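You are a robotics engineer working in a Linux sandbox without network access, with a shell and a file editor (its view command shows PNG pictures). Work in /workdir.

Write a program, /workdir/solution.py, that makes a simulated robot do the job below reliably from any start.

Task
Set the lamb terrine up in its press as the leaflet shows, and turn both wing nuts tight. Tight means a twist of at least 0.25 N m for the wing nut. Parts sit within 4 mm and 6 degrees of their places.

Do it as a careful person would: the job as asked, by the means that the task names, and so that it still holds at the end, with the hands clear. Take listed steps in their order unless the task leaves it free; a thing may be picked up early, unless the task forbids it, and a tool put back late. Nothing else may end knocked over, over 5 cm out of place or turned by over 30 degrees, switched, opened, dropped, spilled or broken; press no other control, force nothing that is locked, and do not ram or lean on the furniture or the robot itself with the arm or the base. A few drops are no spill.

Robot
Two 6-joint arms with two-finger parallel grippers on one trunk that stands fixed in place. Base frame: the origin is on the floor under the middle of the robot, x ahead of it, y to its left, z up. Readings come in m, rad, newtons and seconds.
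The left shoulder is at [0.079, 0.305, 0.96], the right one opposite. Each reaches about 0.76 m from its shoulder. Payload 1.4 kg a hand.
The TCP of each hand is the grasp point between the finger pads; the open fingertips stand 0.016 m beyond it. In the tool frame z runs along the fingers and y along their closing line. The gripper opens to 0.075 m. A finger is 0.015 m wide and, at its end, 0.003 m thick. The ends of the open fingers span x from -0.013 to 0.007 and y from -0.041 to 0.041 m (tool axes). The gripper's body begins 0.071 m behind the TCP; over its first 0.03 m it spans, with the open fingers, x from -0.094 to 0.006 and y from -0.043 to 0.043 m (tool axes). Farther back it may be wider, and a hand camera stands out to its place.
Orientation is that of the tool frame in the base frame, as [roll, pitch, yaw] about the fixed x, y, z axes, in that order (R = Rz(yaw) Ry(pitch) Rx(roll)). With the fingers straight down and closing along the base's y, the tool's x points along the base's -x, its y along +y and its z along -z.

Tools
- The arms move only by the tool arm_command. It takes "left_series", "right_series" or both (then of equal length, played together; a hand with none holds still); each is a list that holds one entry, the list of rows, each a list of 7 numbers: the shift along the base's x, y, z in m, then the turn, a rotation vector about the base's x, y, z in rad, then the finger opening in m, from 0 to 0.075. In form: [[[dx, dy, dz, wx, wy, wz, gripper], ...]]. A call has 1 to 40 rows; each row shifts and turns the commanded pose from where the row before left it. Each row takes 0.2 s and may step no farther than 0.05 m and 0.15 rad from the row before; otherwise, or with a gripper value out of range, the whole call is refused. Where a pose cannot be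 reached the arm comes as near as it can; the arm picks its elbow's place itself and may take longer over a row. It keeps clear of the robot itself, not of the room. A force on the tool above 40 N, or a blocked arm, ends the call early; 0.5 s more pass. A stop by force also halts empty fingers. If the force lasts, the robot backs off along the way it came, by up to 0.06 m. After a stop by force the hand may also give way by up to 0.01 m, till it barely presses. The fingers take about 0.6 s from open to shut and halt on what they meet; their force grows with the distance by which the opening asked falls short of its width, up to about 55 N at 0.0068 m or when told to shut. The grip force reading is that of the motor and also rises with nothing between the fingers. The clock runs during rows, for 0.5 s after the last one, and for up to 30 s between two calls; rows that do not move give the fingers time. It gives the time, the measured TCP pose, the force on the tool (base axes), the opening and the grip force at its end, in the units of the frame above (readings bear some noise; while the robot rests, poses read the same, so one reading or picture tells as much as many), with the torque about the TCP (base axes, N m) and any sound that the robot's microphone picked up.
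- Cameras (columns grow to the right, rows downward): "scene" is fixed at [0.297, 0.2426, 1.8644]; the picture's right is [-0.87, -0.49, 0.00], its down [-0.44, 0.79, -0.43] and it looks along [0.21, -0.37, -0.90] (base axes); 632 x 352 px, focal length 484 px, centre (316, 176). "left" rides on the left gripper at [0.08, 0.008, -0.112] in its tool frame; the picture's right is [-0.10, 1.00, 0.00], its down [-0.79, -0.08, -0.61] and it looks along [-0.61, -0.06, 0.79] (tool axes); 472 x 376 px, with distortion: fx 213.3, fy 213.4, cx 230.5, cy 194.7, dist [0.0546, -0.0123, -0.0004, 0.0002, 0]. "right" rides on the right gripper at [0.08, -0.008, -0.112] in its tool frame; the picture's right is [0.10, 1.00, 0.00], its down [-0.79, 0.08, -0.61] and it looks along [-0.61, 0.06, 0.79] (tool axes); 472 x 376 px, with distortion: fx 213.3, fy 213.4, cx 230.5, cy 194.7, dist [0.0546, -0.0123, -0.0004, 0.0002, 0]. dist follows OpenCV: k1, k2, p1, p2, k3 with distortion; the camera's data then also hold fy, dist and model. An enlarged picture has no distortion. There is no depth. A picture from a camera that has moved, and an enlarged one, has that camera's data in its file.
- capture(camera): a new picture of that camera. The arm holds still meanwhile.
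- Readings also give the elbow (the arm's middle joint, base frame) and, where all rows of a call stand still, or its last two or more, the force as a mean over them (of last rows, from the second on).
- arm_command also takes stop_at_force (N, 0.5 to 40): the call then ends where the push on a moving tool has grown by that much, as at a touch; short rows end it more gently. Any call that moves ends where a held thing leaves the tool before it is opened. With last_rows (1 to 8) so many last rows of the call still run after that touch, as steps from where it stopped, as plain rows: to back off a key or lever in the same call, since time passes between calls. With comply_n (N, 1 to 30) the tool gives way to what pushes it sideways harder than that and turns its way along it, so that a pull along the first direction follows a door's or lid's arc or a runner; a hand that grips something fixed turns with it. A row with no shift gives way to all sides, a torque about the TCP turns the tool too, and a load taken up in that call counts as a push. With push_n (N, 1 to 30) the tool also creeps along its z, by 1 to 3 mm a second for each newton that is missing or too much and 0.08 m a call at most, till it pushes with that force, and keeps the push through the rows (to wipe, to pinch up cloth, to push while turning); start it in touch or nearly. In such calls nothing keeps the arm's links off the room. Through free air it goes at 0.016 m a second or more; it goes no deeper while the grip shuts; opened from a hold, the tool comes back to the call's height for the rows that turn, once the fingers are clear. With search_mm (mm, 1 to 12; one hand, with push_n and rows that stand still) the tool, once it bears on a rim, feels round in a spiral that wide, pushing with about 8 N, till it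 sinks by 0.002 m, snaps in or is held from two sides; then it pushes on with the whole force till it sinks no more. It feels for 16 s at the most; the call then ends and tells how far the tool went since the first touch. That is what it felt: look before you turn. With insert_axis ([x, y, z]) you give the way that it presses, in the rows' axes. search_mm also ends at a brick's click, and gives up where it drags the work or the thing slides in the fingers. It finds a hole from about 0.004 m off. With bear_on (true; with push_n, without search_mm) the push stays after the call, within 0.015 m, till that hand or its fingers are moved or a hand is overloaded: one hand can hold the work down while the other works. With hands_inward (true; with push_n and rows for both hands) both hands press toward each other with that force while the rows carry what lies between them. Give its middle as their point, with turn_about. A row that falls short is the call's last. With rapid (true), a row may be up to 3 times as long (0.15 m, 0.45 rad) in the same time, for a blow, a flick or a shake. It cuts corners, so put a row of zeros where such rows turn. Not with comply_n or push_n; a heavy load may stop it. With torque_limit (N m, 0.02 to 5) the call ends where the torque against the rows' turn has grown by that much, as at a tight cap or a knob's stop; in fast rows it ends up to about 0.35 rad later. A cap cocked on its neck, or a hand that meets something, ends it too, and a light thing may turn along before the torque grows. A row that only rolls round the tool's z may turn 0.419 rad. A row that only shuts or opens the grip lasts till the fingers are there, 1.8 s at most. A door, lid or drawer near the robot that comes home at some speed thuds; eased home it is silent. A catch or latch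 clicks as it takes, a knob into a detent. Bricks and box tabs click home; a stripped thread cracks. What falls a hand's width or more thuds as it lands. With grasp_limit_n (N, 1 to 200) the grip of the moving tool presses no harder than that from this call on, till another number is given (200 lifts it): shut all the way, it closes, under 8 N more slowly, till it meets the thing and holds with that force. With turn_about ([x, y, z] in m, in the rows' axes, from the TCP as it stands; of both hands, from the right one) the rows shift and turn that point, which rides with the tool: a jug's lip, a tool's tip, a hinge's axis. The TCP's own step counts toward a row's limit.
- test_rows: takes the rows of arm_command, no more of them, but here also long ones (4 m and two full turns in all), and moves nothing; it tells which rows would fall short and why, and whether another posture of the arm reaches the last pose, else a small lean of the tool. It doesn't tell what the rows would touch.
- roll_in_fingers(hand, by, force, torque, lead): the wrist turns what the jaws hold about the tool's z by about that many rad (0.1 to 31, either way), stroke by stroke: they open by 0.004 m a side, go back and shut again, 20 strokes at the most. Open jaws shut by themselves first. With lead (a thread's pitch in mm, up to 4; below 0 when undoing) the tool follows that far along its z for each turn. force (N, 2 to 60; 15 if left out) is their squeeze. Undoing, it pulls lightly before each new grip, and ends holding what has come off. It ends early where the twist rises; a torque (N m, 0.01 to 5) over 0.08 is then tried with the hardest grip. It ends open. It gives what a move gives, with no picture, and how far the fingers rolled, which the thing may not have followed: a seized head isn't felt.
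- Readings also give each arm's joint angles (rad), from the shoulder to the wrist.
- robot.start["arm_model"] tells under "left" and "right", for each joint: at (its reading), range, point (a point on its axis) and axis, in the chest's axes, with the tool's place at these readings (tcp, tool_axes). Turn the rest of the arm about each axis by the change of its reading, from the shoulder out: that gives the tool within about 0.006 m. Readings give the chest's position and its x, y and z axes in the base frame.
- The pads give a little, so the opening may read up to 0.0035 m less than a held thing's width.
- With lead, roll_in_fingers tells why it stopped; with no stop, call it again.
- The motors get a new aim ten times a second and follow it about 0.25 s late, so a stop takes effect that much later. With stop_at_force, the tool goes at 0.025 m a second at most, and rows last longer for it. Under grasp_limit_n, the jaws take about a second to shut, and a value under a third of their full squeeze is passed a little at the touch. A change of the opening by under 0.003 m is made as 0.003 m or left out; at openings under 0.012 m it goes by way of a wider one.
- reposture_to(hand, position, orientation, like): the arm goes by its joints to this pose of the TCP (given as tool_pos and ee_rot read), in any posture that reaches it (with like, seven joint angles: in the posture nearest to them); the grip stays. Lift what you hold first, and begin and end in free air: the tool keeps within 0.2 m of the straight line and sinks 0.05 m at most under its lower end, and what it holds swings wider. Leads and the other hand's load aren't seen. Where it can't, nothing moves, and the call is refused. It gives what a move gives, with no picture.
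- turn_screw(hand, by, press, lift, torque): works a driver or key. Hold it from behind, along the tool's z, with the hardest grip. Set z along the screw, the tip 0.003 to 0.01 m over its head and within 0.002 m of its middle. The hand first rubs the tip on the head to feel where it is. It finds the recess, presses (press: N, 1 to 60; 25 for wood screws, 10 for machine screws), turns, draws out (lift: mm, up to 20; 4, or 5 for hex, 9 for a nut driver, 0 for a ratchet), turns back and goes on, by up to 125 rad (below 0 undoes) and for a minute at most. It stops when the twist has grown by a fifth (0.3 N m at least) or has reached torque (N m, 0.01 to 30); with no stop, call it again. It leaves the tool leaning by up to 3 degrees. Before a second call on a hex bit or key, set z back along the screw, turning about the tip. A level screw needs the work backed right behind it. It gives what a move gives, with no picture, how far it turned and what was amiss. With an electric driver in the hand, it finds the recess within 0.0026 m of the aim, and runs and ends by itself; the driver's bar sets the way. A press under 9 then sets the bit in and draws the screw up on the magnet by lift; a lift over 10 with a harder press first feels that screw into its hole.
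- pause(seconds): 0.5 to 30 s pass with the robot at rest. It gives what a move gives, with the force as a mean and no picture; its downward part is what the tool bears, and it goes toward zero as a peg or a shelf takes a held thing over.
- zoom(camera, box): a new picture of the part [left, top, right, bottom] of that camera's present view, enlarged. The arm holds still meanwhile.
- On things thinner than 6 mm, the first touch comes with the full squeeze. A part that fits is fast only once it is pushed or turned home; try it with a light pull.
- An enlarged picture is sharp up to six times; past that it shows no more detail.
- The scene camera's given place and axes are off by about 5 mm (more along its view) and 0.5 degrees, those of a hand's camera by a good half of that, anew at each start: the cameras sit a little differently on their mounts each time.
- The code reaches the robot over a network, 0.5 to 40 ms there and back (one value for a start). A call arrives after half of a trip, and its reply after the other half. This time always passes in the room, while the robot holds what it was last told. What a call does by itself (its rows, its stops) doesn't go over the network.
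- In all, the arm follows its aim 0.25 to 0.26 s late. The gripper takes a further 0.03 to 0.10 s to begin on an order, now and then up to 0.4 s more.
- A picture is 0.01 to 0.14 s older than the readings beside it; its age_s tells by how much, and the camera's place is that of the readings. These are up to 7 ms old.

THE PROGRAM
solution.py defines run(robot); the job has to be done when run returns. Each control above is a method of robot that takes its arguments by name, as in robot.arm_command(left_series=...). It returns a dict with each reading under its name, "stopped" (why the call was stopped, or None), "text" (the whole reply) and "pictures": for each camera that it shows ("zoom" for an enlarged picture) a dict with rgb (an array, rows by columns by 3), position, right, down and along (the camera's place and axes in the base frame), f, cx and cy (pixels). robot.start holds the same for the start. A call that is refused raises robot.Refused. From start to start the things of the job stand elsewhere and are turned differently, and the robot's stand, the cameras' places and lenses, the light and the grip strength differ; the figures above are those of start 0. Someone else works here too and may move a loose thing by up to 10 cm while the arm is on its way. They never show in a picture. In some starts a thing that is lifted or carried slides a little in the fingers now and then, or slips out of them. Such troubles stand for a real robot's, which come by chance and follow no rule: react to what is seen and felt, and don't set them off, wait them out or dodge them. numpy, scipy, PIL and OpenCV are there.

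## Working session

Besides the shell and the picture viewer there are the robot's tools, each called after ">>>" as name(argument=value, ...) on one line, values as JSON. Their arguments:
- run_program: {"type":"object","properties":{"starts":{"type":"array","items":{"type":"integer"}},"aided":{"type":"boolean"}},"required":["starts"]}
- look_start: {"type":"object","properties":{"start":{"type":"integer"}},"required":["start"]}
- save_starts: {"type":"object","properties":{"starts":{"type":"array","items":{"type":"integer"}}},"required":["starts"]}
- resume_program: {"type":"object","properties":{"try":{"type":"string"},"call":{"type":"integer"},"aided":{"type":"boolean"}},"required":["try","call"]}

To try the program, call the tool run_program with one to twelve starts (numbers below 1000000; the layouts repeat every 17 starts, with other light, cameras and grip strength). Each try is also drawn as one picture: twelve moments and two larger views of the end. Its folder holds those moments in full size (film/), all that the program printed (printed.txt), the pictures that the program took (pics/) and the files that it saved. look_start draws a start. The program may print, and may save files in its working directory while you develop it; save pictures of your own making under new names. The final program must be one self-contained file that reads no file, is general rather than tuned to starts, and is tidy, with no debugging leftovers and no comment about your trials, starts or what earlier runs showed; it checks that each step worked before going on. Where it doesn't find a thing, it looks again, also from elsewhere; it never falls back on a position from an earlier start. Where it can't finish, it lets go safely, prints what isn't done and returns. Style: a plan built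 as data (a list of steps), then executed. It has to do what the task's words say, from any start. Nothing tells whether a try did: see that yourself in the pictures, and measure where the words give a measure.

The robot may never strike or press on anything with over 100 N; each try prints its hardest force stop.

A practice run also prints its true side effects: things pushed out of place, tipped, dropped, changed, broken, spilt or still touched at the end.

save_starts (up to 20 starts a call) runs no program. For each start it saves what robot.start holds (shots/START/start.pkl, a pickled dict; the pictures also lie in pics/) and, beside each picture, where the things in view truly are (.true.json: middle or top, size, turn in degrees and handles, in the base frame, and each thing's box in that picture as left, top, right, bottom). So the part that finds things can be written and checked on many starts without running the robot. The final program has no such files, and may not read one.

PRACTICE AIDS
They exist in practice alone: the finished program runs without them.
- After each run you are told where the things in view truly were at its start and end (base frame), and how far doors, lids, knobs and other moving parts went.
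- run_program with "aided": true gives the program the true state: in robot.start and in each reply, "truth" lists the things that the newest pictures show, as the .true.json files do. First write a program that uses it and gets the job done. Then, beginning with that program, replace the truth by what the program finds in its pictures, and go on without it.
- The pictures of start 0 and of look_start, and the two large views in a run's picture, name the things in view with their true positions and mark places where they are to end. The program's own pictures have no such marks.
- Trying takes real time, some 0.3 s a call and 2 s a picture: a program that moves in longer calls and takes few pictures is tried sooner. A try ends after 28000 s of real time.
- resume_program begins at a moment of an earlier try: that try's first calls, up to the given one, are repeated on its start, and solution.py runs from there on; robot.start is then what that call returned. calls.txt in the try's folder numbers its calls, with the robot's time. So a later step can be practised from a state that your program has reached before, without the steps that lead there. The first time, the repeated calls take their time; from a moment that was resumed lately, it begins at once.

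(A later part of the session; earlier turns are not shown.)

View /tmp/seq.png

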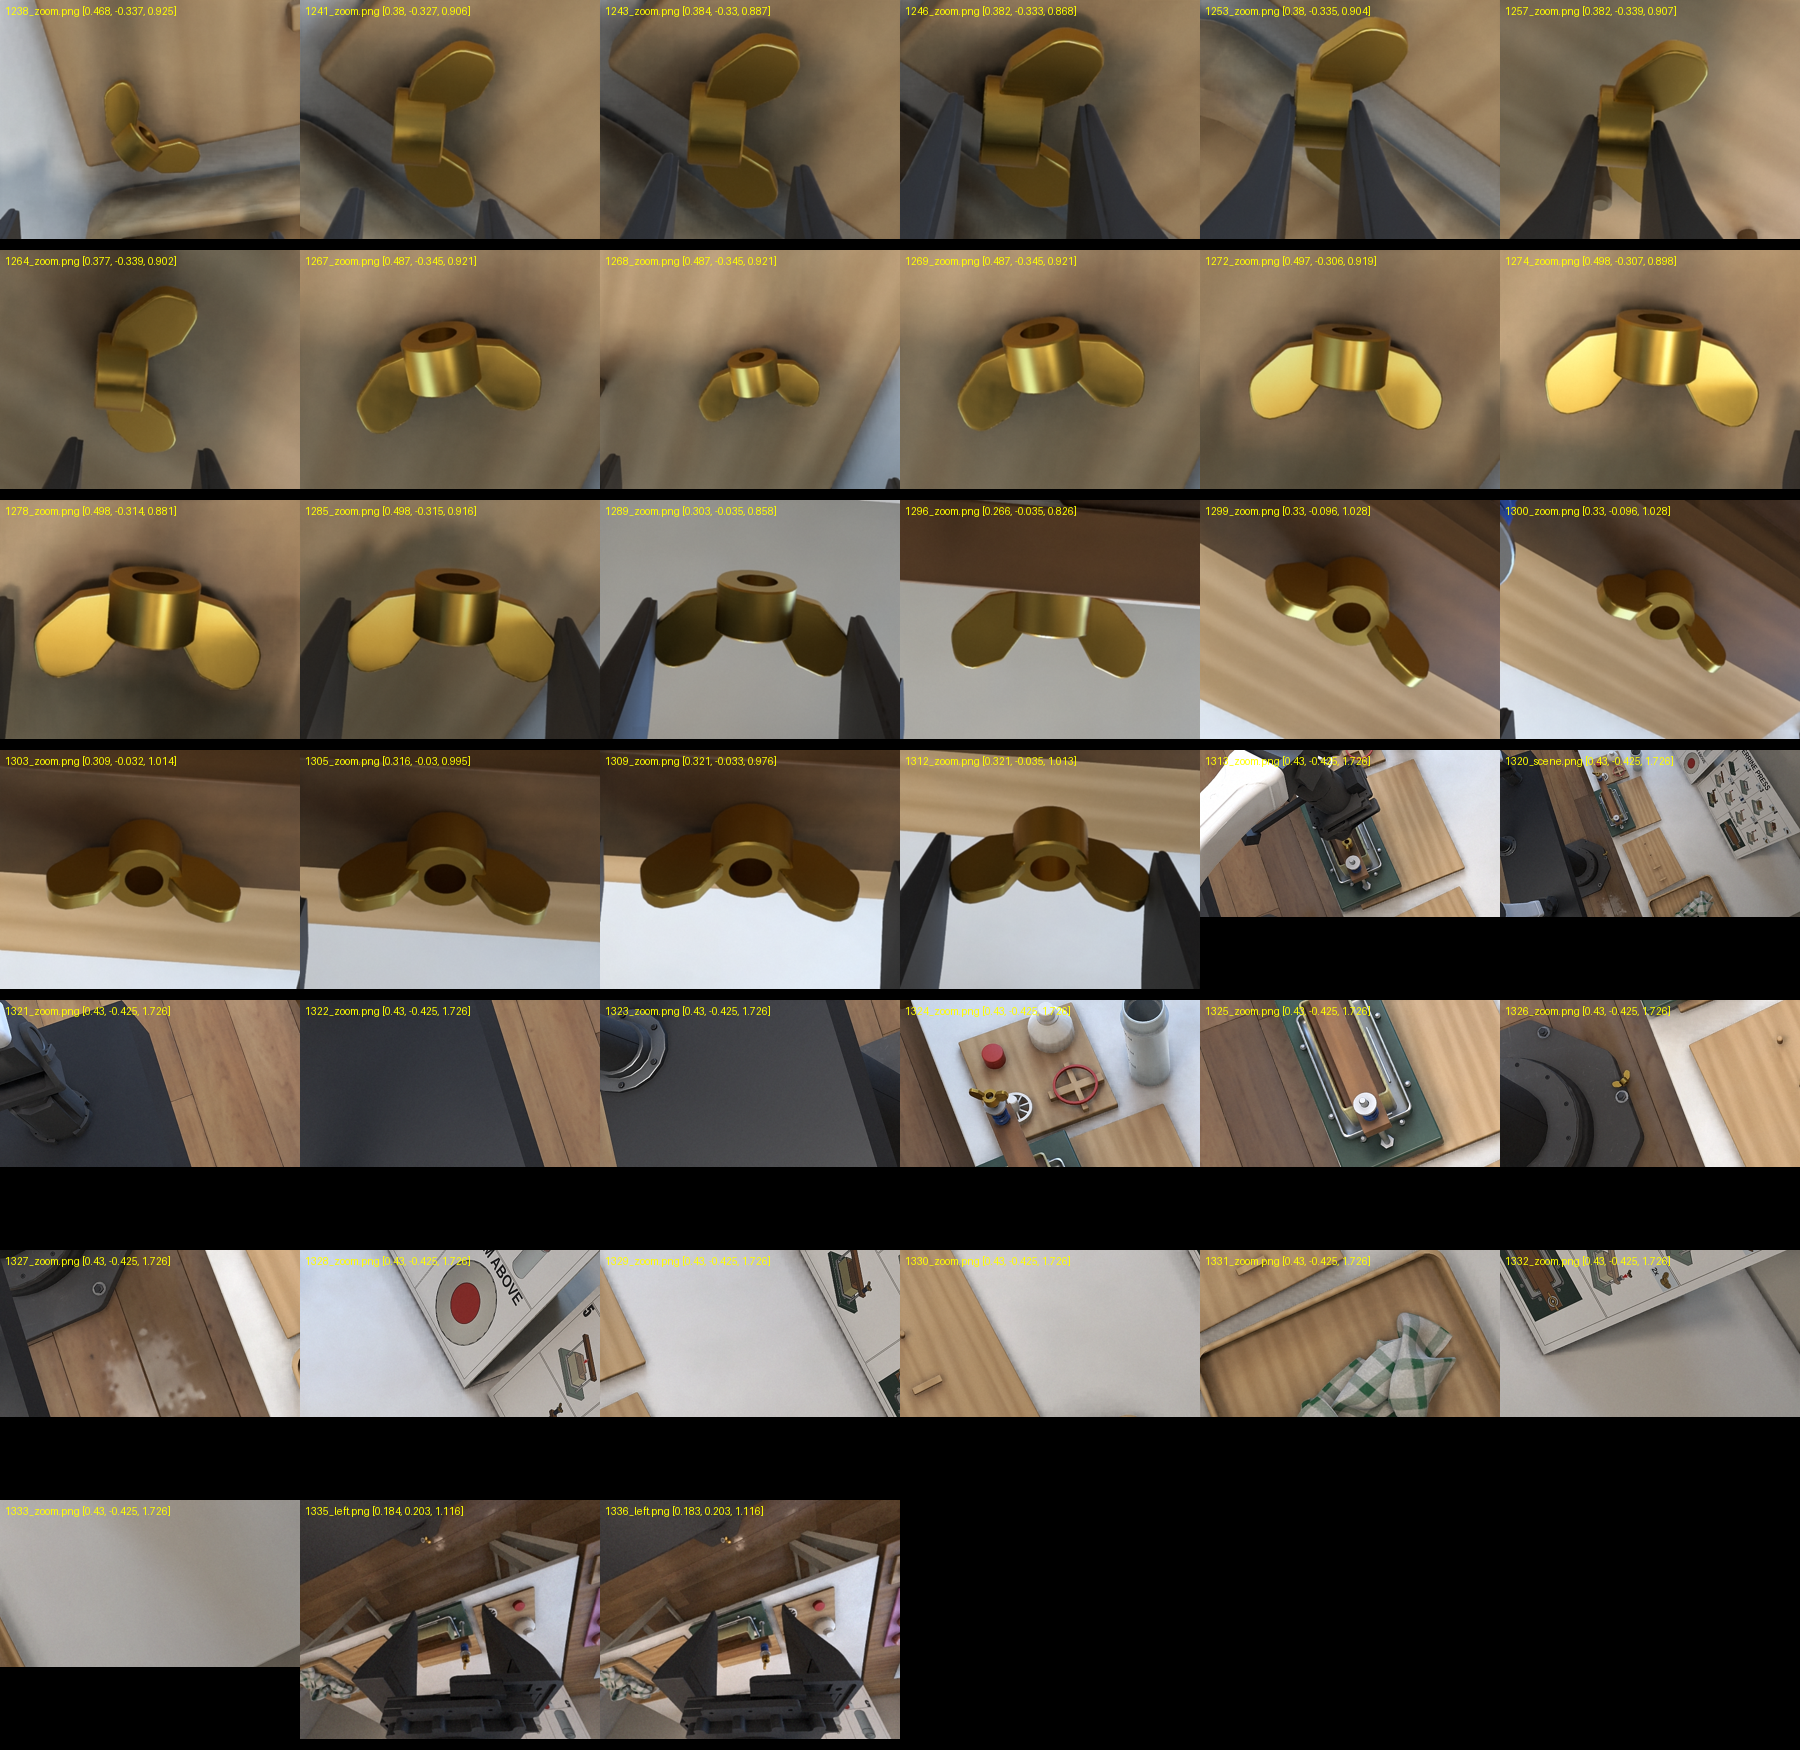

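```bash
cd /workdir; cat dev/j_skills.py
```

```text
# ---------------------------------------------------------------- taking and putting

LOOKS = pinches([ORIGIN], 0, WIDE_OPEN, range(-50, 51, 10), [-0.05], lean_cost=0.15)
LOOKS += pinches([ORIGIN], 0, WIDE_OPEN, range(-60, 61, 20), [-0.14], cost=3.0)
HEADINGS = np.array([turned(UP * yaw * DEG) for yaw in range(0, 180, 15)])


def visit(bench, point, earlier, across=None):
    """Brings a hand's camera near to a point, away from earlier eyes and well out of a plane. Returns that camera."""
    station = Station(bench.hands, None, LOOKS, pose(point), [(STILL, STILL)], bench.obstacles(), symmetries=HEADINGS)
    eyes = (station.tools @ bench.hands[0].camera.pose)[..., :3, 3]
    rays = point + (eyes - point)[..., None, :] * np.linspace(0.15, 1, 24)[:, None]
    for shape, place in bench.solids():
        station.prices += 0.6 * (shape.distance(apply(inverse(place), rays), 0.01).min(-1) < 0.006)
    for eye in earlier:
        station.prices += np.exp(-(np.linalg.norm(eyes - eye, axis=-1) / 0.12) ** 2)
    if across is not None:
        station.prices -= 3 * np.minimum(np.abs(unit(eyes - point) @ across), 0.75)
    best = station.best()
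    if best is None:
        raise Trouble("no camera can be brought near")
    hand = bench.hands[best[0]]
    bench.bring(hand, station.choice(*best)[0], WIDE_OPEN)
    return hand.camera


def confirm(bench, thing, camera, afresh=False):
    """Looks at a loose thing, and round about if it isn't as believed. Returns its support."""
    support = bench.look(camera, thing)
    enough = SEEN if thing.kind.ragged and not afresh else FOUND
    for half, wanted in ((0.02, 1.0 if afresh else enough), (0.11, enough)):
        if support < wanted:
            view = bench.enlarge(camera, thing.centre()[None], half + thing.shape.size / 2)
            if bench.seek(thing, view, camera, area_round(thing.centre(), half), max(FOUND, support + 0.03)):
                support = bench.look(camera, thing)
    return support


def inspect(bench, thing):
    """Looks closely at a loose thing, from other sides if need be. A ragged one is where two views cross."""
    eyes, first, plane, best = [], None, None, (FOUND, None)
    for _ in range(3 + thing.kind.ragged):
        camera = visit(bench, thing.centre(), eyes, plane)
        eyes.append(camera.place()[:3, 3])
        support = confirm(bench, thing, camera, True)
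        if support < FOUND:
            continue
        sight = eyes[-1], unit(thing.centre() - eyes[-1]), thing.place()[:3, 2]
        crossed = crossing(thing, first, sight) if first else None
        if support >= best[0] or crossed is not None:
            best = support, thing.place() if crossed is None else crossed
        if crossed is not None or not thing.kind.ragged:
            break
        first, plane = sight, unit(np.cross(*sight[1:]))
    if best[1] is None:
        bench.phantoms.append((thing.name, thing.pose))
        thing.pose = None
        raise Trouble(f"the {thing.name} isn't where it was")
    if thing.kind.ragged:
        thing.set(best[1], spread_of(1.5, 3), camera)
    bench.lay(thing)
    thing.inspected = True


def crossing(thing, *sights):
    """The pose of a round thing from two sights, each an eye, a ray and the axis as it seemed; None if they disagree.

    A sight tells well in which plane with its ray the axis lies, and roughly at which angle, but not to which side."""
    eyes, rays, axes = map(np.array, zip(*sights))
    lengths = np.linalg.lstsq(rays.T * [1, -1], eyes[1] - eyes[0], rcond=None)[0]
    points = eyes + rays * lengths[:, None]
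    trials = unit(thing.belief.random.normal(size=(40000, 3)))
    angles, seemed = np.arccos(np.abs(trials @ rays.T)), np.arccos(np.abs(np.sum(axes * rays, 1)))
    misses = np.sum((trials @ np.cross(rays, axes).T / (2.5 * DEG)) ** 2 + ((angles - seemed) / (14 * DEG)) ** 2, 1)
    if misses.min() > 8 or np.linalg.norm(points[1] - points[0]) > 0.008:
        return None
    axis = trials[misses.argmin()]
    return pose(points[1], align(UP, axis * np.sign(axis[2]))) @ pose(-thing.shape.middle)


def look_over(bench):
    """Finds every thing, and makes sure of those that have shown only from afar or seem to offer no grasp."""
    bench.survey()
    for thing in bench.things[2:]:
        if thing.merit < SURE or thing.kind.small and not (thing.seat or thing.inspected or can_take(bench, thing)):
            inspect(bench, thing)


def watch(bench, thing, places=(), slack=0.3):
    """Looks at a held thing together with the places that it is to go to, end by end unless it is small.

    The ends of a long thing are out of the hand camera's sight, but the scene camera sees them."""
    hand, hull = thing.hand, thing.shape.hull
    if not hand.holds(thing.grasp.width):
        raise Trouble(f"the {thing.name} has left the fingers")
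    ends = [hull] if thing.kind.small else [np.r_[hull[side * hull[:, 0] > 0], [(side * 0.7 * hull[:, 0].max(), 0, 0)]]
                                            for side in (1, -1)]
    for shift, wanted in ((slack, FOUND), (5, SEEN)):
        thing.loosen(spread_of((shift, 0.1, shift), shift * np.array([0.7, 2.4, 0.7])), thing.grasp.point)
        if thing.kind.long:
            bench.look(bench.scene, thing)
        supports = [] if thing.kind.small or shift < 1 and places else [bench.look(hand.camera, thing)]
        supports += [bench.look(hand.camera, thing, np.vstack([apply(place, end) for place in (thing.place(), *places)]))
                     for end in ends if places or thing.kind.small]
        if np.mean(supports) >= wanted:
            return
    raise Trouble(f"the {thing.name} doesn't show in the fingers")


def take(bench, thing, goal):
    """Picks a thing up so that it can go on toward the goal. Returns the next station on its way."""
    thing.inspected = False
    for _ in range(4):
        if thing.kind.small and not thing.inspected:
            inspect(bench, thing)
        hand, grasp, tool, onward = route(bench, thing, goal)
        planned = thing.place()
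        hold = inverse(planned) @ tool
        bench.bring(hand, backed(tool, HOVER), grasp.opening)
        if confirm(bench, thing, hand.camera) < SEEN:
            raise Trouble(f"the {thing.name} isn't where it was")
        moved = np.linalg.norm(difference(thing.place(), planned) * [1, 1, 1, 0.04, 0.04, 0.04]) > 0.012
        station = Station([hand], None, [grasp.moved(hold)], thing.place(), TAKING, bench.obstacles([thing]),
                          symmetries=STILL[None])
        if not moved and (thing.inspected or not thing.kind.ragged) and station.best():
            break
    else:
        raise Trouble(f"no grasp on the {thing.name} stays free")
    for distance in (0.016, 0):
        bench.slide({hand: backed(thing.place() @ hold, distance)})
        bench.look(hand.camera, thing, None if thing.kind.small else apply(thing.place(), grasp.point + 0.05 * STAR))
        bench.settle({hand: backed(thing.place() @ hold, distance)}, (0.7 if thing.kind.small else 1.2) * MM + distance / 20)
    bench.set_fingers({hand: 0})
    for _ in range(2 * thing.kind.small):
        if hand.holds(grasp.width):
            break
        # The fingers have passed over the thing, or caught on what is under it.
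        lying, hold = thing.place(), inverse(thing.place()) @ backed(hand.place(), np.sign(hand.gap - grasp.width) * 1.8 * MM)
        bench.set_fingers({hand: grasp.opening})
        thing.loosen(spread_of((1, 1, 0.2), (1, 1, 3)))
        if bench.look(hand.camera, thing) < SEEN or apart(thing.kind, thing.place(), lying) > 0.004:
            break
        bench.settle({hand: thing.place() @ hold}, 0.4 * MM)
        bench.set_fingers({hand: 0})
    if not hand.holds(grasp.width):
        thing.loosen(spread_of(4, 10))
        raise Trouble(f"the fingers missed the {thing.name}")
    thing.grip(hand, grasp)
    hand.load = thing.kind.load
    lift(bench, thing)
    watch(bench, thing, slack=1.0)
    return onward


def lift(bench, thing):
    """Raises a held thing clear of what it lies on, or squarely off the posts that it is on."""
    hand, base, place = thing.hand, bench.base.place(), thing.place()
    change = np.r_[UP * HOVER, ORIGIN]
    if clearance(thing.shape, place[None], [(POSTS, base)])[0] < 0:
        up = base[:3, 2]
        change = np.r_[up * (POST_TOP + 0.03 - apply(inverse(base), thing.centre())[2]),
                       turn_vector(align(place[:3, 2] * np.sign(place[2, 2]), up)) * (abs(place[2, 2]) > 0.9)]
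    hand.trim = np.zeros(6)
    bench.slide({hand: nudged(hand.place(), change, thing.centre())}, 0.008)


def let_go(bench, hand):
    """Opens the fingers and draws them back."""
    thing, tool = hand.held, hand.place()
    bench.set_fingers({hand: thing.grasp.opening})
    thing.release()
    thing.loosen(spread_of(1.5, 6 if thing.kind.small else 2))
    bench.slide({hand: backed(tool, HOVER)})


def landing(bench, thing, spot):
    """The station at which a thing can be put down as it is held."""
    kind = thing.kind
    return Station([thing.hand], kind, [thing.hold()], lifted(spot, 0.003), TAKING, bench.obstacles(), kind.skews,
                   kind.rocks if spot[2, 2] > 0.9 else ())


def set_down(bench, thing, spot):
    """Puts the held thing down at a free place."""
    hand, station = thing.hand, landing(bench, thing, spot)
    if not station.best():
        raise Trouble(f"the {thing.name} can't be put down as it is held")
    tool, symmetry = station.choice(0, 0)
    place = tool @ thing.pose

    def goal(rise):
        return {hand: lifted(lowered(thing.shape, place, bench.floors()), rise) @ inverse(thing.pose)}

    bench.travel(hand, goal(HOVER)[hand])
    bench.settle(goal(HOVER), 3 * MM, 2)
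    watch(bench, thing, slack=1.5)
    bench.slide(goal(0.006))
    bench.settle(goal(0.006), 1.5 * MM, 2)
    bench.slide(goal(-0.002), 0.003)
    bench.bear([hand], -0.1)
    let_go(bench, hand)
    thing.pose = shifted(spot @ symmetry, (thing.centre() - apply(spot, thing.shape.middle)) * [1, 1, 0])
    if confirm(bench, thing, hand.camera) < SEEN:
        raise Trouble(f"the {thing.name} didn't stay where it was put")
    bench.lay(thing)


def fetch(bench, thing, goal):
    """Takes a thing, with set-downs if need be, so that it can be put at the station that goal() gives."""
    for _ in range(5):
        station = goal()
        onward = take(bench, thing, station)
        if onward is station:
            return
        set_down(bench, thing, onward.place)
    raise Trouble(f"the {thing.name} can't be got into the right grasp")


def park(bench, thing, spot):
    fetch(bench, thing, lambda: station_at(bench, thing, spot, bench.obstacles([thing]), True))
    set_down(bench, thing, spot)


def put_aside(bench, thing):
    """Puts the held thing down at the best place that suits its grasp."""
    lift(bench, thing)
    watch(bench, thing, slack=3)
    spot = next((place for _, place, _ in spots(bench, thing, []) if landing(bench, thing, place).best()), None)
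    if spot is None:
        raise Trouble(f"there is no room for the {thing.name}")
    set_down(bench, thing, spot)


def free(bench, hand):
    """Lets a hand put down what it has, or give up what it has lost, and draws it back."""
    thing = hand.held
    if thing:
        bench.set_fingers({hand: 0})
        with contextlib.suppress(Trouble):
            if hand.gap > EMPTY:
                put_aside(bench, thing)
    if hand.held:
        if hand.gap > EMPTY:
            with contextlib.suppress(Trouble):
                bench.slide({hand: lowered(thing.shape, thing.place(), bench.solids()) @ inverse(thing.pose)}, 0.005)
        thing.release()
        thing.loosen(spread_of(3, 4))
        thing.merit, thing.inspected, thing.pose = 0.0, False, thing.pose if hand.gap > EMPTY else None
    hand.load = 0.0
    if hand.opening < hand.gap + MM:
        bench.set_fingers({hand: min(hand.gap + 0.014, WIDE_OPEN)})
    if bench.room(hand, hand.place()[None], bench.solids(), 0.012)[0] < 0.012:
        bench.slide({hand: backed(hand.place(), HOVER)})


def swing(path):
    """The base's pose and the share of its weight that the hands bear, for each row of a carry along a path.

    The arms yield so far under the base that they count as blocked if they stand still, so a carry is a single call."""
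    start, top_a, top_b, site = path[[0, 1, -2, -1]]
    across = int(np.clip(np.linalg.norm(difference(top_b, top_a)[:3]) / 0.018, 6, 14))
    stages = [(start, 0, 0), (lifted(start, 0.01), 1, 5), (top_a, 1, 4), (top_b, 1, across), (lifted(site, 0.02), 1, 4),
              (lifted(site, -0.014), 1, 8), (lifted(site, -0.004), 0, 4)]
    rows = []
    for (a, share_a, _), (b, share_b, count) in zip(stages, stages[1:]):
        for time in np.arange(1, count + 1) / count:
            eased = time * time * (3 - 2 * time) if b is top_b else time
            rows.append((nudged(a, difference(b, a) * eased), share_a + (share_b - share_a) * time))
    return map(np.array, zip(*rows))


def carry_base(bench, carry):
    """The hands take the base by its posts and bring it along a planned path."""
    base = bench.base
    if carry is None or clearance(base.shape, carry[0][-1:], bench.solids([base, *bench.boards]))[0] < 0.003:
        raise Trouble("the way for the base isn't clear")
    path, holds = carry

    def tools(distance):
        return {hand: backed(base.place() @ hold, distance) for hand, hold in holds.items()}

    bench.set_fingers(dict.fromkeys(holds, 0.045))
    for hand in holds:
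        bench.travel(hand, tools(HOVER)[hand])
        if confirm(bench, base, hand.camera) < SEEN or apart(base.kind, base.place(), path[0]) > 0.015:
            raise Trouble("the base isn't where it was")
    bench.slide(tools(0))
    for hand in holds:
        bench.look(hand.camera, base, hand.place()[:3, 3] + 0.07 * STAR)
    bench.settle(tools(0), 1.2 * MM)
    bench.set_fingers(dict.fromkeys(holds, 0))
    if not all(hand.holds(0.008) for hand in holds):
        raise Trouble("the fingers missed a post")
    path[0] = base.place()
    holds = {hand: inverse(path[0]) @ hand.place() for hand in holds}
    places, shares = swing(path)
    series = {}
    for hand, hold in holds.items():
        hand.load = base.kind.load
        series[hand] = hand.exact(places @ hold)
        hand.load, hand.trim = 0.0, np.zeros(6)
    stopped = bench.send(series, shares[:, None] * base.kind.load)
    bench.bear(list(holds), 0.0)
    holding = [hand for hand in holds if hand.holds(0.008)] or list(holds)
    reached = np.array([hand.place()[:3, 3] for hand in holding])
    meant = np.array([(path[[0, -1]] @ holds[hand])[:, :3, 3] for hand in holding]).swapaxes(0, 1)
    end = np.linalg.norm(reached - meant, axis=2).sum(1).argmin()
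    swerve = turn_vector(align(meant[end, 0] - meant[end, 1], reached[0] - reached[1])) if len(holding) > 1 else ORIGIN
    base.set(nudged(path[-end], np.r_[np.mean(reached - meant[end], 0), swerve] * [1, 1, 0, 0, 0, 1]),
             spread_of((6, 4, 2), (1, 2.5, 2)))
    bench.set_fingers(dict.fromkeys(holds, 0.045))
    bench.slide({hand: backed(hand.place(), HOVER) for hand in holds})
    if stopped or min([confirm(bench, base, hand.camera) for hand in holds]) < SEEN:
        base.merit = 0.0
        raise Trouble(stopped or "the base isn't where it was put")
    bench.lay(base)


def stands_ready(bench):
    """Whether the base stands firmly where every part can be put into it."""
    place = bench.base.place()
    return (tilt_of(place) < 4.5 * DEG and footing(bench, place[None])[0, 4:].min() > 0.006
            and within_reach(bench, place))


def place_base(bench):
    """Makes room for the base within reach of the arms, and carries it there."""
    plan = choose_site(bench)
    while plan is None and abs(bench.base.centre()[1]) > 0.04:
        before = abs(bench.base.centre()[1])
        carry_base(bench, plan_shove(bench))
        if abs(bench.base.centre()[1]) > before - 0.015:
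            raise Trouble("the base doesn't follow the hand")
        plan = choose_site(bench)
    if plan is None:
        raise Trouble("there is no site for the base within reach")
    site, moves = plan
    for thing, spot in moves:
        park(bench, thing, spot)
    look_over(bench)
    carry_base(bench, plan_carry(bench, site))
    look_over(bench)
    if not stands_ready(bench):
        raise Trouble("the base doesn't stand well")


# ---------------------------------------------------------------- building the press

SITS = 0.004
# The parts that have play in their guides, each with the part that guides it.
STACKED = {"pan": None, "mould": "pan", "plate": "mould"}
# How far the arm is told past what a part bears on, and with what weight (kg) it presses a part that it rubs.
PRESS, RUBBING = 0.006, 0.22
# A part that is this far to one side has gone down beside its guides.
ASTRAY = 0.008


def seat_of(bench, thing, side):
    """Where a part belongs, given where the part under it has come to sit."""
    seat = seat_place(bench.base.place(), thing.name, side)
    under = STACKED.get(thing.name)
    if under is None:
        return seat
    own = inverse(seat) @ bench.named(under)[0].place()
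    return seat @ flat_pose(*own[:2, 3], 0, wrap(yaw_of(own), np.pi))


def in_seat(bench, thing, side):
    """A part's pose in the frame of its seat, and the symmetry that is taken out of it."""
    own = inverse(seat_of(bench, thing, side)) @ thing.place() @ thing.kind.symmetries
    nearest = np.trace(own, axis1=1, axis2=2).argmax()
    return own[nearest], thing.kind.symmetries[nearest]


def misfit(bench, thing, side):
    """How far a part is from its seat, with a degree of turn or tilt counted as 0.7 mm (less for a small part)."""
    own = in_seat(bench, thing, side)[0]
    middle = apply(own, thing.shape.middle) - thing.shape.middle
    angle = tilt_of(own) / 3 if thing.kind.small else max(abs(yaw_of(own)), 2 * tilt_of(own))
    return max(np.linalg.norm(middle[:2]), abs(middle[2]), angle / DEG * 0.7 * MM)


def rest_in_seat(bench, thing, side, spread):
    """Takes a part to lie level in its seat; only those in loose guides keep their own way to one side."""
    own, symmetry = in_seat(bench, thing, side)
    aside = np.r_[own[:2, 3], 0, yaw_of(own)] * (1 if thing.name in STACKED else [0, 0, 0, 1])
    thing.set(seat_of(bench, thing, side) @ flat_pose(*aside) @ inverse(symmetry), spread, bench.base)


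class Approach:
    """A held part on its way down into its seat."""

    def __init__(self, bench, thing, side):
        self.bench, self.thing, self.side, self.hand, self.entry = bench, thing, side, thing.hand, SEATS[thing.name].entry
        station = seat_station([self.hand], thing, [thing.hold()], seat_of(bench, thing, side), bench.obstacles())
        if not station.best():
            raise Trouble(f"the {thing.name} can't be put in as it is held")
        # The error is how far a touch has shown the part to be believed off, in the frame of its seat.
        self.symmetry, self.error = station.choice(0, 0)[1], ORIGIN

    def seat(self):
        return seat_of(self.bench, self.thing, self.side) @ pose(self.error)

    def place(self, rise, x=0.0, y=0.0, twist=0.0):
        return self.seat() @ flat_pose(x, y, rise, twist) @ self.symmetry

    def tool(self, *offsets):
        return self.place(*offsets) @ inverse(self.thing.pose)

    def goal(self, *offsets):
        return {self.hand: self.tool(*offsets)}

    def offsets(self):
        """The part's height over its seat, and its shifts and its twist to the side."""
        own = inverse(self.seat()) @ self.thing.place() @ inverse(self.symmetry)
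        return own[2, 3], np.r_[own[:2, 3], yaw_of(own)]

    def is_in(self, depth):
        """Whether the part is below this height and not beside its guides."""
        height, aside = self.offsets()
        return height < depth and np.linalg.norm(aside[:2]) < ASTRAY

    def line_up(self):
        """Brings the part over its seat, and makes sure of where the press is."""
        bench, hand = self.bench, self.hand
        bench.look_at_press(bench.scene, (1, 3))
        bench.travel(hand, self.tool(self.entry + 0.025))
        bench.settle(self.goal(self.entry + 0.025), 3 * MM, 2)
        shown = bench.look_at_press(hand.camera, (0.4, 1.2))
        if not shown and not bench.seated() and confirm(bench, bench.base, hand.camera) < SEEN:
            raise Trouble("the base isn't where it was")
        watch(bench, self.thing, slack=1.5)

    def aim(self):
        """Lowers the part until it is just over its guides, looking and correcting on the way."""
        self.error, self.hand.trim = ORIGIN, self.hand.trim * (self.thing.kind.load > 0.15)
        height, aside = self.offsets()
        if height < self.entry + 0.005:
            self.bench.slide(self.goal(self.entry + 0.01, *aside), 0.005)
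        for rise, tolerance in ((0.012, 1.5 * MM), (0.005, 0.9 * MM)):
            self.bench.slide(self.goal(self.entry + rise), 0.005)
            watch(self.bench, self.thing, [self.place(self.entry - 0.006)])
            self.bench.settle(self.goal(self.entry + rise), tolerance)
        if self.thing.kind.small and not self.thing.kind.ragged:
            self.touch()

    def touch(self):
        """Sets the part on the end of its post, off to one side. The height tells the error along the line of sight."""
        sight = unit(self.seat()[:3, :3].T @ (self.hand.camera.place()[:3, 3] - self.thing.centre()))
        across = unit(np.cross(UP, sight))
        self.bench.slide(self.goal(self.entry + 0.005, *0.004 * across[:2]), 0.005)
        self.bench.slide(self.goal(self.entry - PRESS, *0.004 * across[:2]), 0.003)
        excess = self.offsets()[0] - self.entry
        if excess > -0.0007:
            self.error = excess * np.r_[sight[:2] / max(sight[2], 0.45), 1]
        self.bench.slide(self.goal(self.entry + 0.005), 0.005)
        self.bench.settle(self.goal(self.entry + 0.004), 0.9 * MM)

    def step(self, tools, press=0.0):
        """Plays a row for each of these tool poses, pressing down with this weight (kg). Returns the part's offsets."""
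        hand = self.hand
        stopped = self.bench.send({hand: hand.exact(np.array(tools))}, hand.load - press)
        if stopped:
            raise Trouble(f"the {self.thing.name} is stuck: {stopped}")
        return self.offsets()

    def steer(self, wanted, gain):
        """Trims the aim by a share of what the part is off these shifts and this twist."""
        hand, (height, aside) = self.hand, self.offsets()
        miss = hand.exact(self.tool(height, *wanted)) - hand.exact(self.tool(height, *aside))
        hand.trim = np.clip(hand.trim + gain * miss, -0.07, 0.07)

    def feel_in(self, depth):
        """Lowers the part to this height in small steps, and rubs it in wherever it bears on a rim."""
        told = height = self.offsets()[0]
        centre, trim = np.zeros(3), self.hand.trim
        while height > depth:
            told -= 0.0013
            if told > height - PRESS:
                height = self.step([self.tool(told, *centre)])[0]
                self.steer(centre, 0.5)
                continue
            self.hand.trim = trim
            level = self.step([self.tool(height - 0.002, *centre)] * 3, RUBBING)[0]
            if level > depth and not self.rub(level, centre) or not self.is_in(np.inf):
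                return
            height, centre = self.offsets()
            told, self.hand.trim = height - PRESS / 2, trim

    def rub(self, level, centre):
        """Strokes the part to and fro over a rim, in turning directions and ever farther. Returns whether it has sunk.

        The part drags behind its aim, which therefore leads it by as much as the strokes have fallen short."""
        random = self.bench.belief.random
        angle, lead, last = random.uniform(0, 2 * np.pi), 0.006, centre
        for radius in np.linspace(0.002, 0.0045, 26):
            angle += np.pi + random.normal(0.3, 0.3)
            twist = 0 if self.thing.kind.small else random.normal() * 0.6 / self.thing.shape.size
            way = np.array([np.cos(angle), np.sin(angle), twist])
            aims = np.linspace(last, centre + (radius + lead) * way, 6)[1:]
            height, aside = self.step([self.tool(level - 0.002, *aim) for aim in aims], RUBBING)
            if height < level - 0.0019:
                return True
            lead, last = np.clip(lead + 0.4 * (radius - (aside - centre)[:2] @ way[:2]), 0, 0.009), aims[-1]
            self.steer(centre + radius * way, 0.25)
        return False

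    def slide_down(self, depth, hops):
        """Lowers the part along its guides; where it catches, it is lifted a little and set down a little otherwise."""
        height, aside = self.offsets()
        told, self.hand.trim = height - PRESS / 2, self.hand.trim * (self.thing.kind.load > 0.15)
        while height > depth:
            told -= 0.004
            if told > height - 2 * PRESS:
                height = self.step([self.tool(told, *aside)])[0]
                continue
            if not hops:
                return False
            told, hops = height - PRESS, hops - 1
            jog = self.bench.belief.random.normal(size=6) * spread_of((2.2, 2.2, 0), 0.1 / self.thing.shape.size)
            height, aside = self.step([nudged(self.tool(rise, *aside), jog, self.thing.centre())
                                       for rise in [height + 0.005] * 3 + [height - 0.002, told]])
        return True

    def draw_in(self):
        """Draws a part that has play in its guides toward the middle of the base."""
        middle = np.r_[np.clip(apply(inverse(self.seat()), self.bench.base.place()[:3, 3])[:2], -MM, MM), 0]
        for _ in range(8):
            if np.linalg.norm((self.offsets()[1] - middle)[:2]) < 0.7 * MM:
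                break
            self.steer(middle, 0.7)
            self.step([self.tool(-0.002, *middle)] * 2)


def insert(bench, thing, side):
    """Lowers the held part into its seat and lets it go there."""
    way = Approach(bench, thing, side)
    guided = SEATS[thing.name].guided

    def goes_in():
        way.aim()
        way.feel_in(guided)
        watch(bench, thing, [thing.place()], 0.8)
        return way.is_in(guided + (0.002 if way.entry > 0.01 else 0.0005))

    way.line_up()
    if not (any(goes_in() for _ in range(4)) and way.slide_down(0.009, 25) and way.is_in(0.01)):
        raise Trouble(f"the {thing.name} doesn't go in")
    way.slide_down(0.002, 3)
    if thing.name in STACKED:
        way.draw_in()
    bench.bear([way.hand], -0.1)
    let_go(bench, way.hand)
    if thing.kind.small:
        rest_in_seat(bench, thing, side, spread_of(1, 2))
    if confirm(bench, thing, way.hand.camera) < SEEN or misfit(bench, thing, side) > SITS:
        raise Trouble(f"the {thing.name} doesn't sit in its place")
    take_as_seated(bench, thing, side)


def take_as_seated(bench, thing, side):
    rest_in_seat(bench, thing, side, spread_of((0.6, 0.6, 0.4), 0.025 / thing.shape.size))
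    thing.seat = (side,)


def put_in(bench, name, side):
    """Fetches a part and puts it into the press, unless one has come to sit there already."""
    seat = seat_place(bench.base.place(), name, side)
    loose = [thing for thing in bench.named(name) if not thing.seat]
    for thing in loose:
        if misfit(bench, thing, side) < 2 * SITS:
            inspect(bench, thing)
            if misfit(bench, thing, side) < 0.7 * SITS:
                return take_as_seated(bench, thing, side)
    thing = min(loose, key=lambda thing: (not can_take(bench, thing), side * seat[:3, 0] @ -thing.centre()))
    fetch(bench, thing, lambda: seat_station(bench.hands, thing, thing.kind.grasps, seat_of(bench, thing, side),
                                             bench.obstacles([thing])))
    (start_nut if name == "nut" else insert)(bench, thing, side)
```

```bash
cd /workdir
cmp solution.py runs/029_start102/solution.py && echo same
```

```text
same
```

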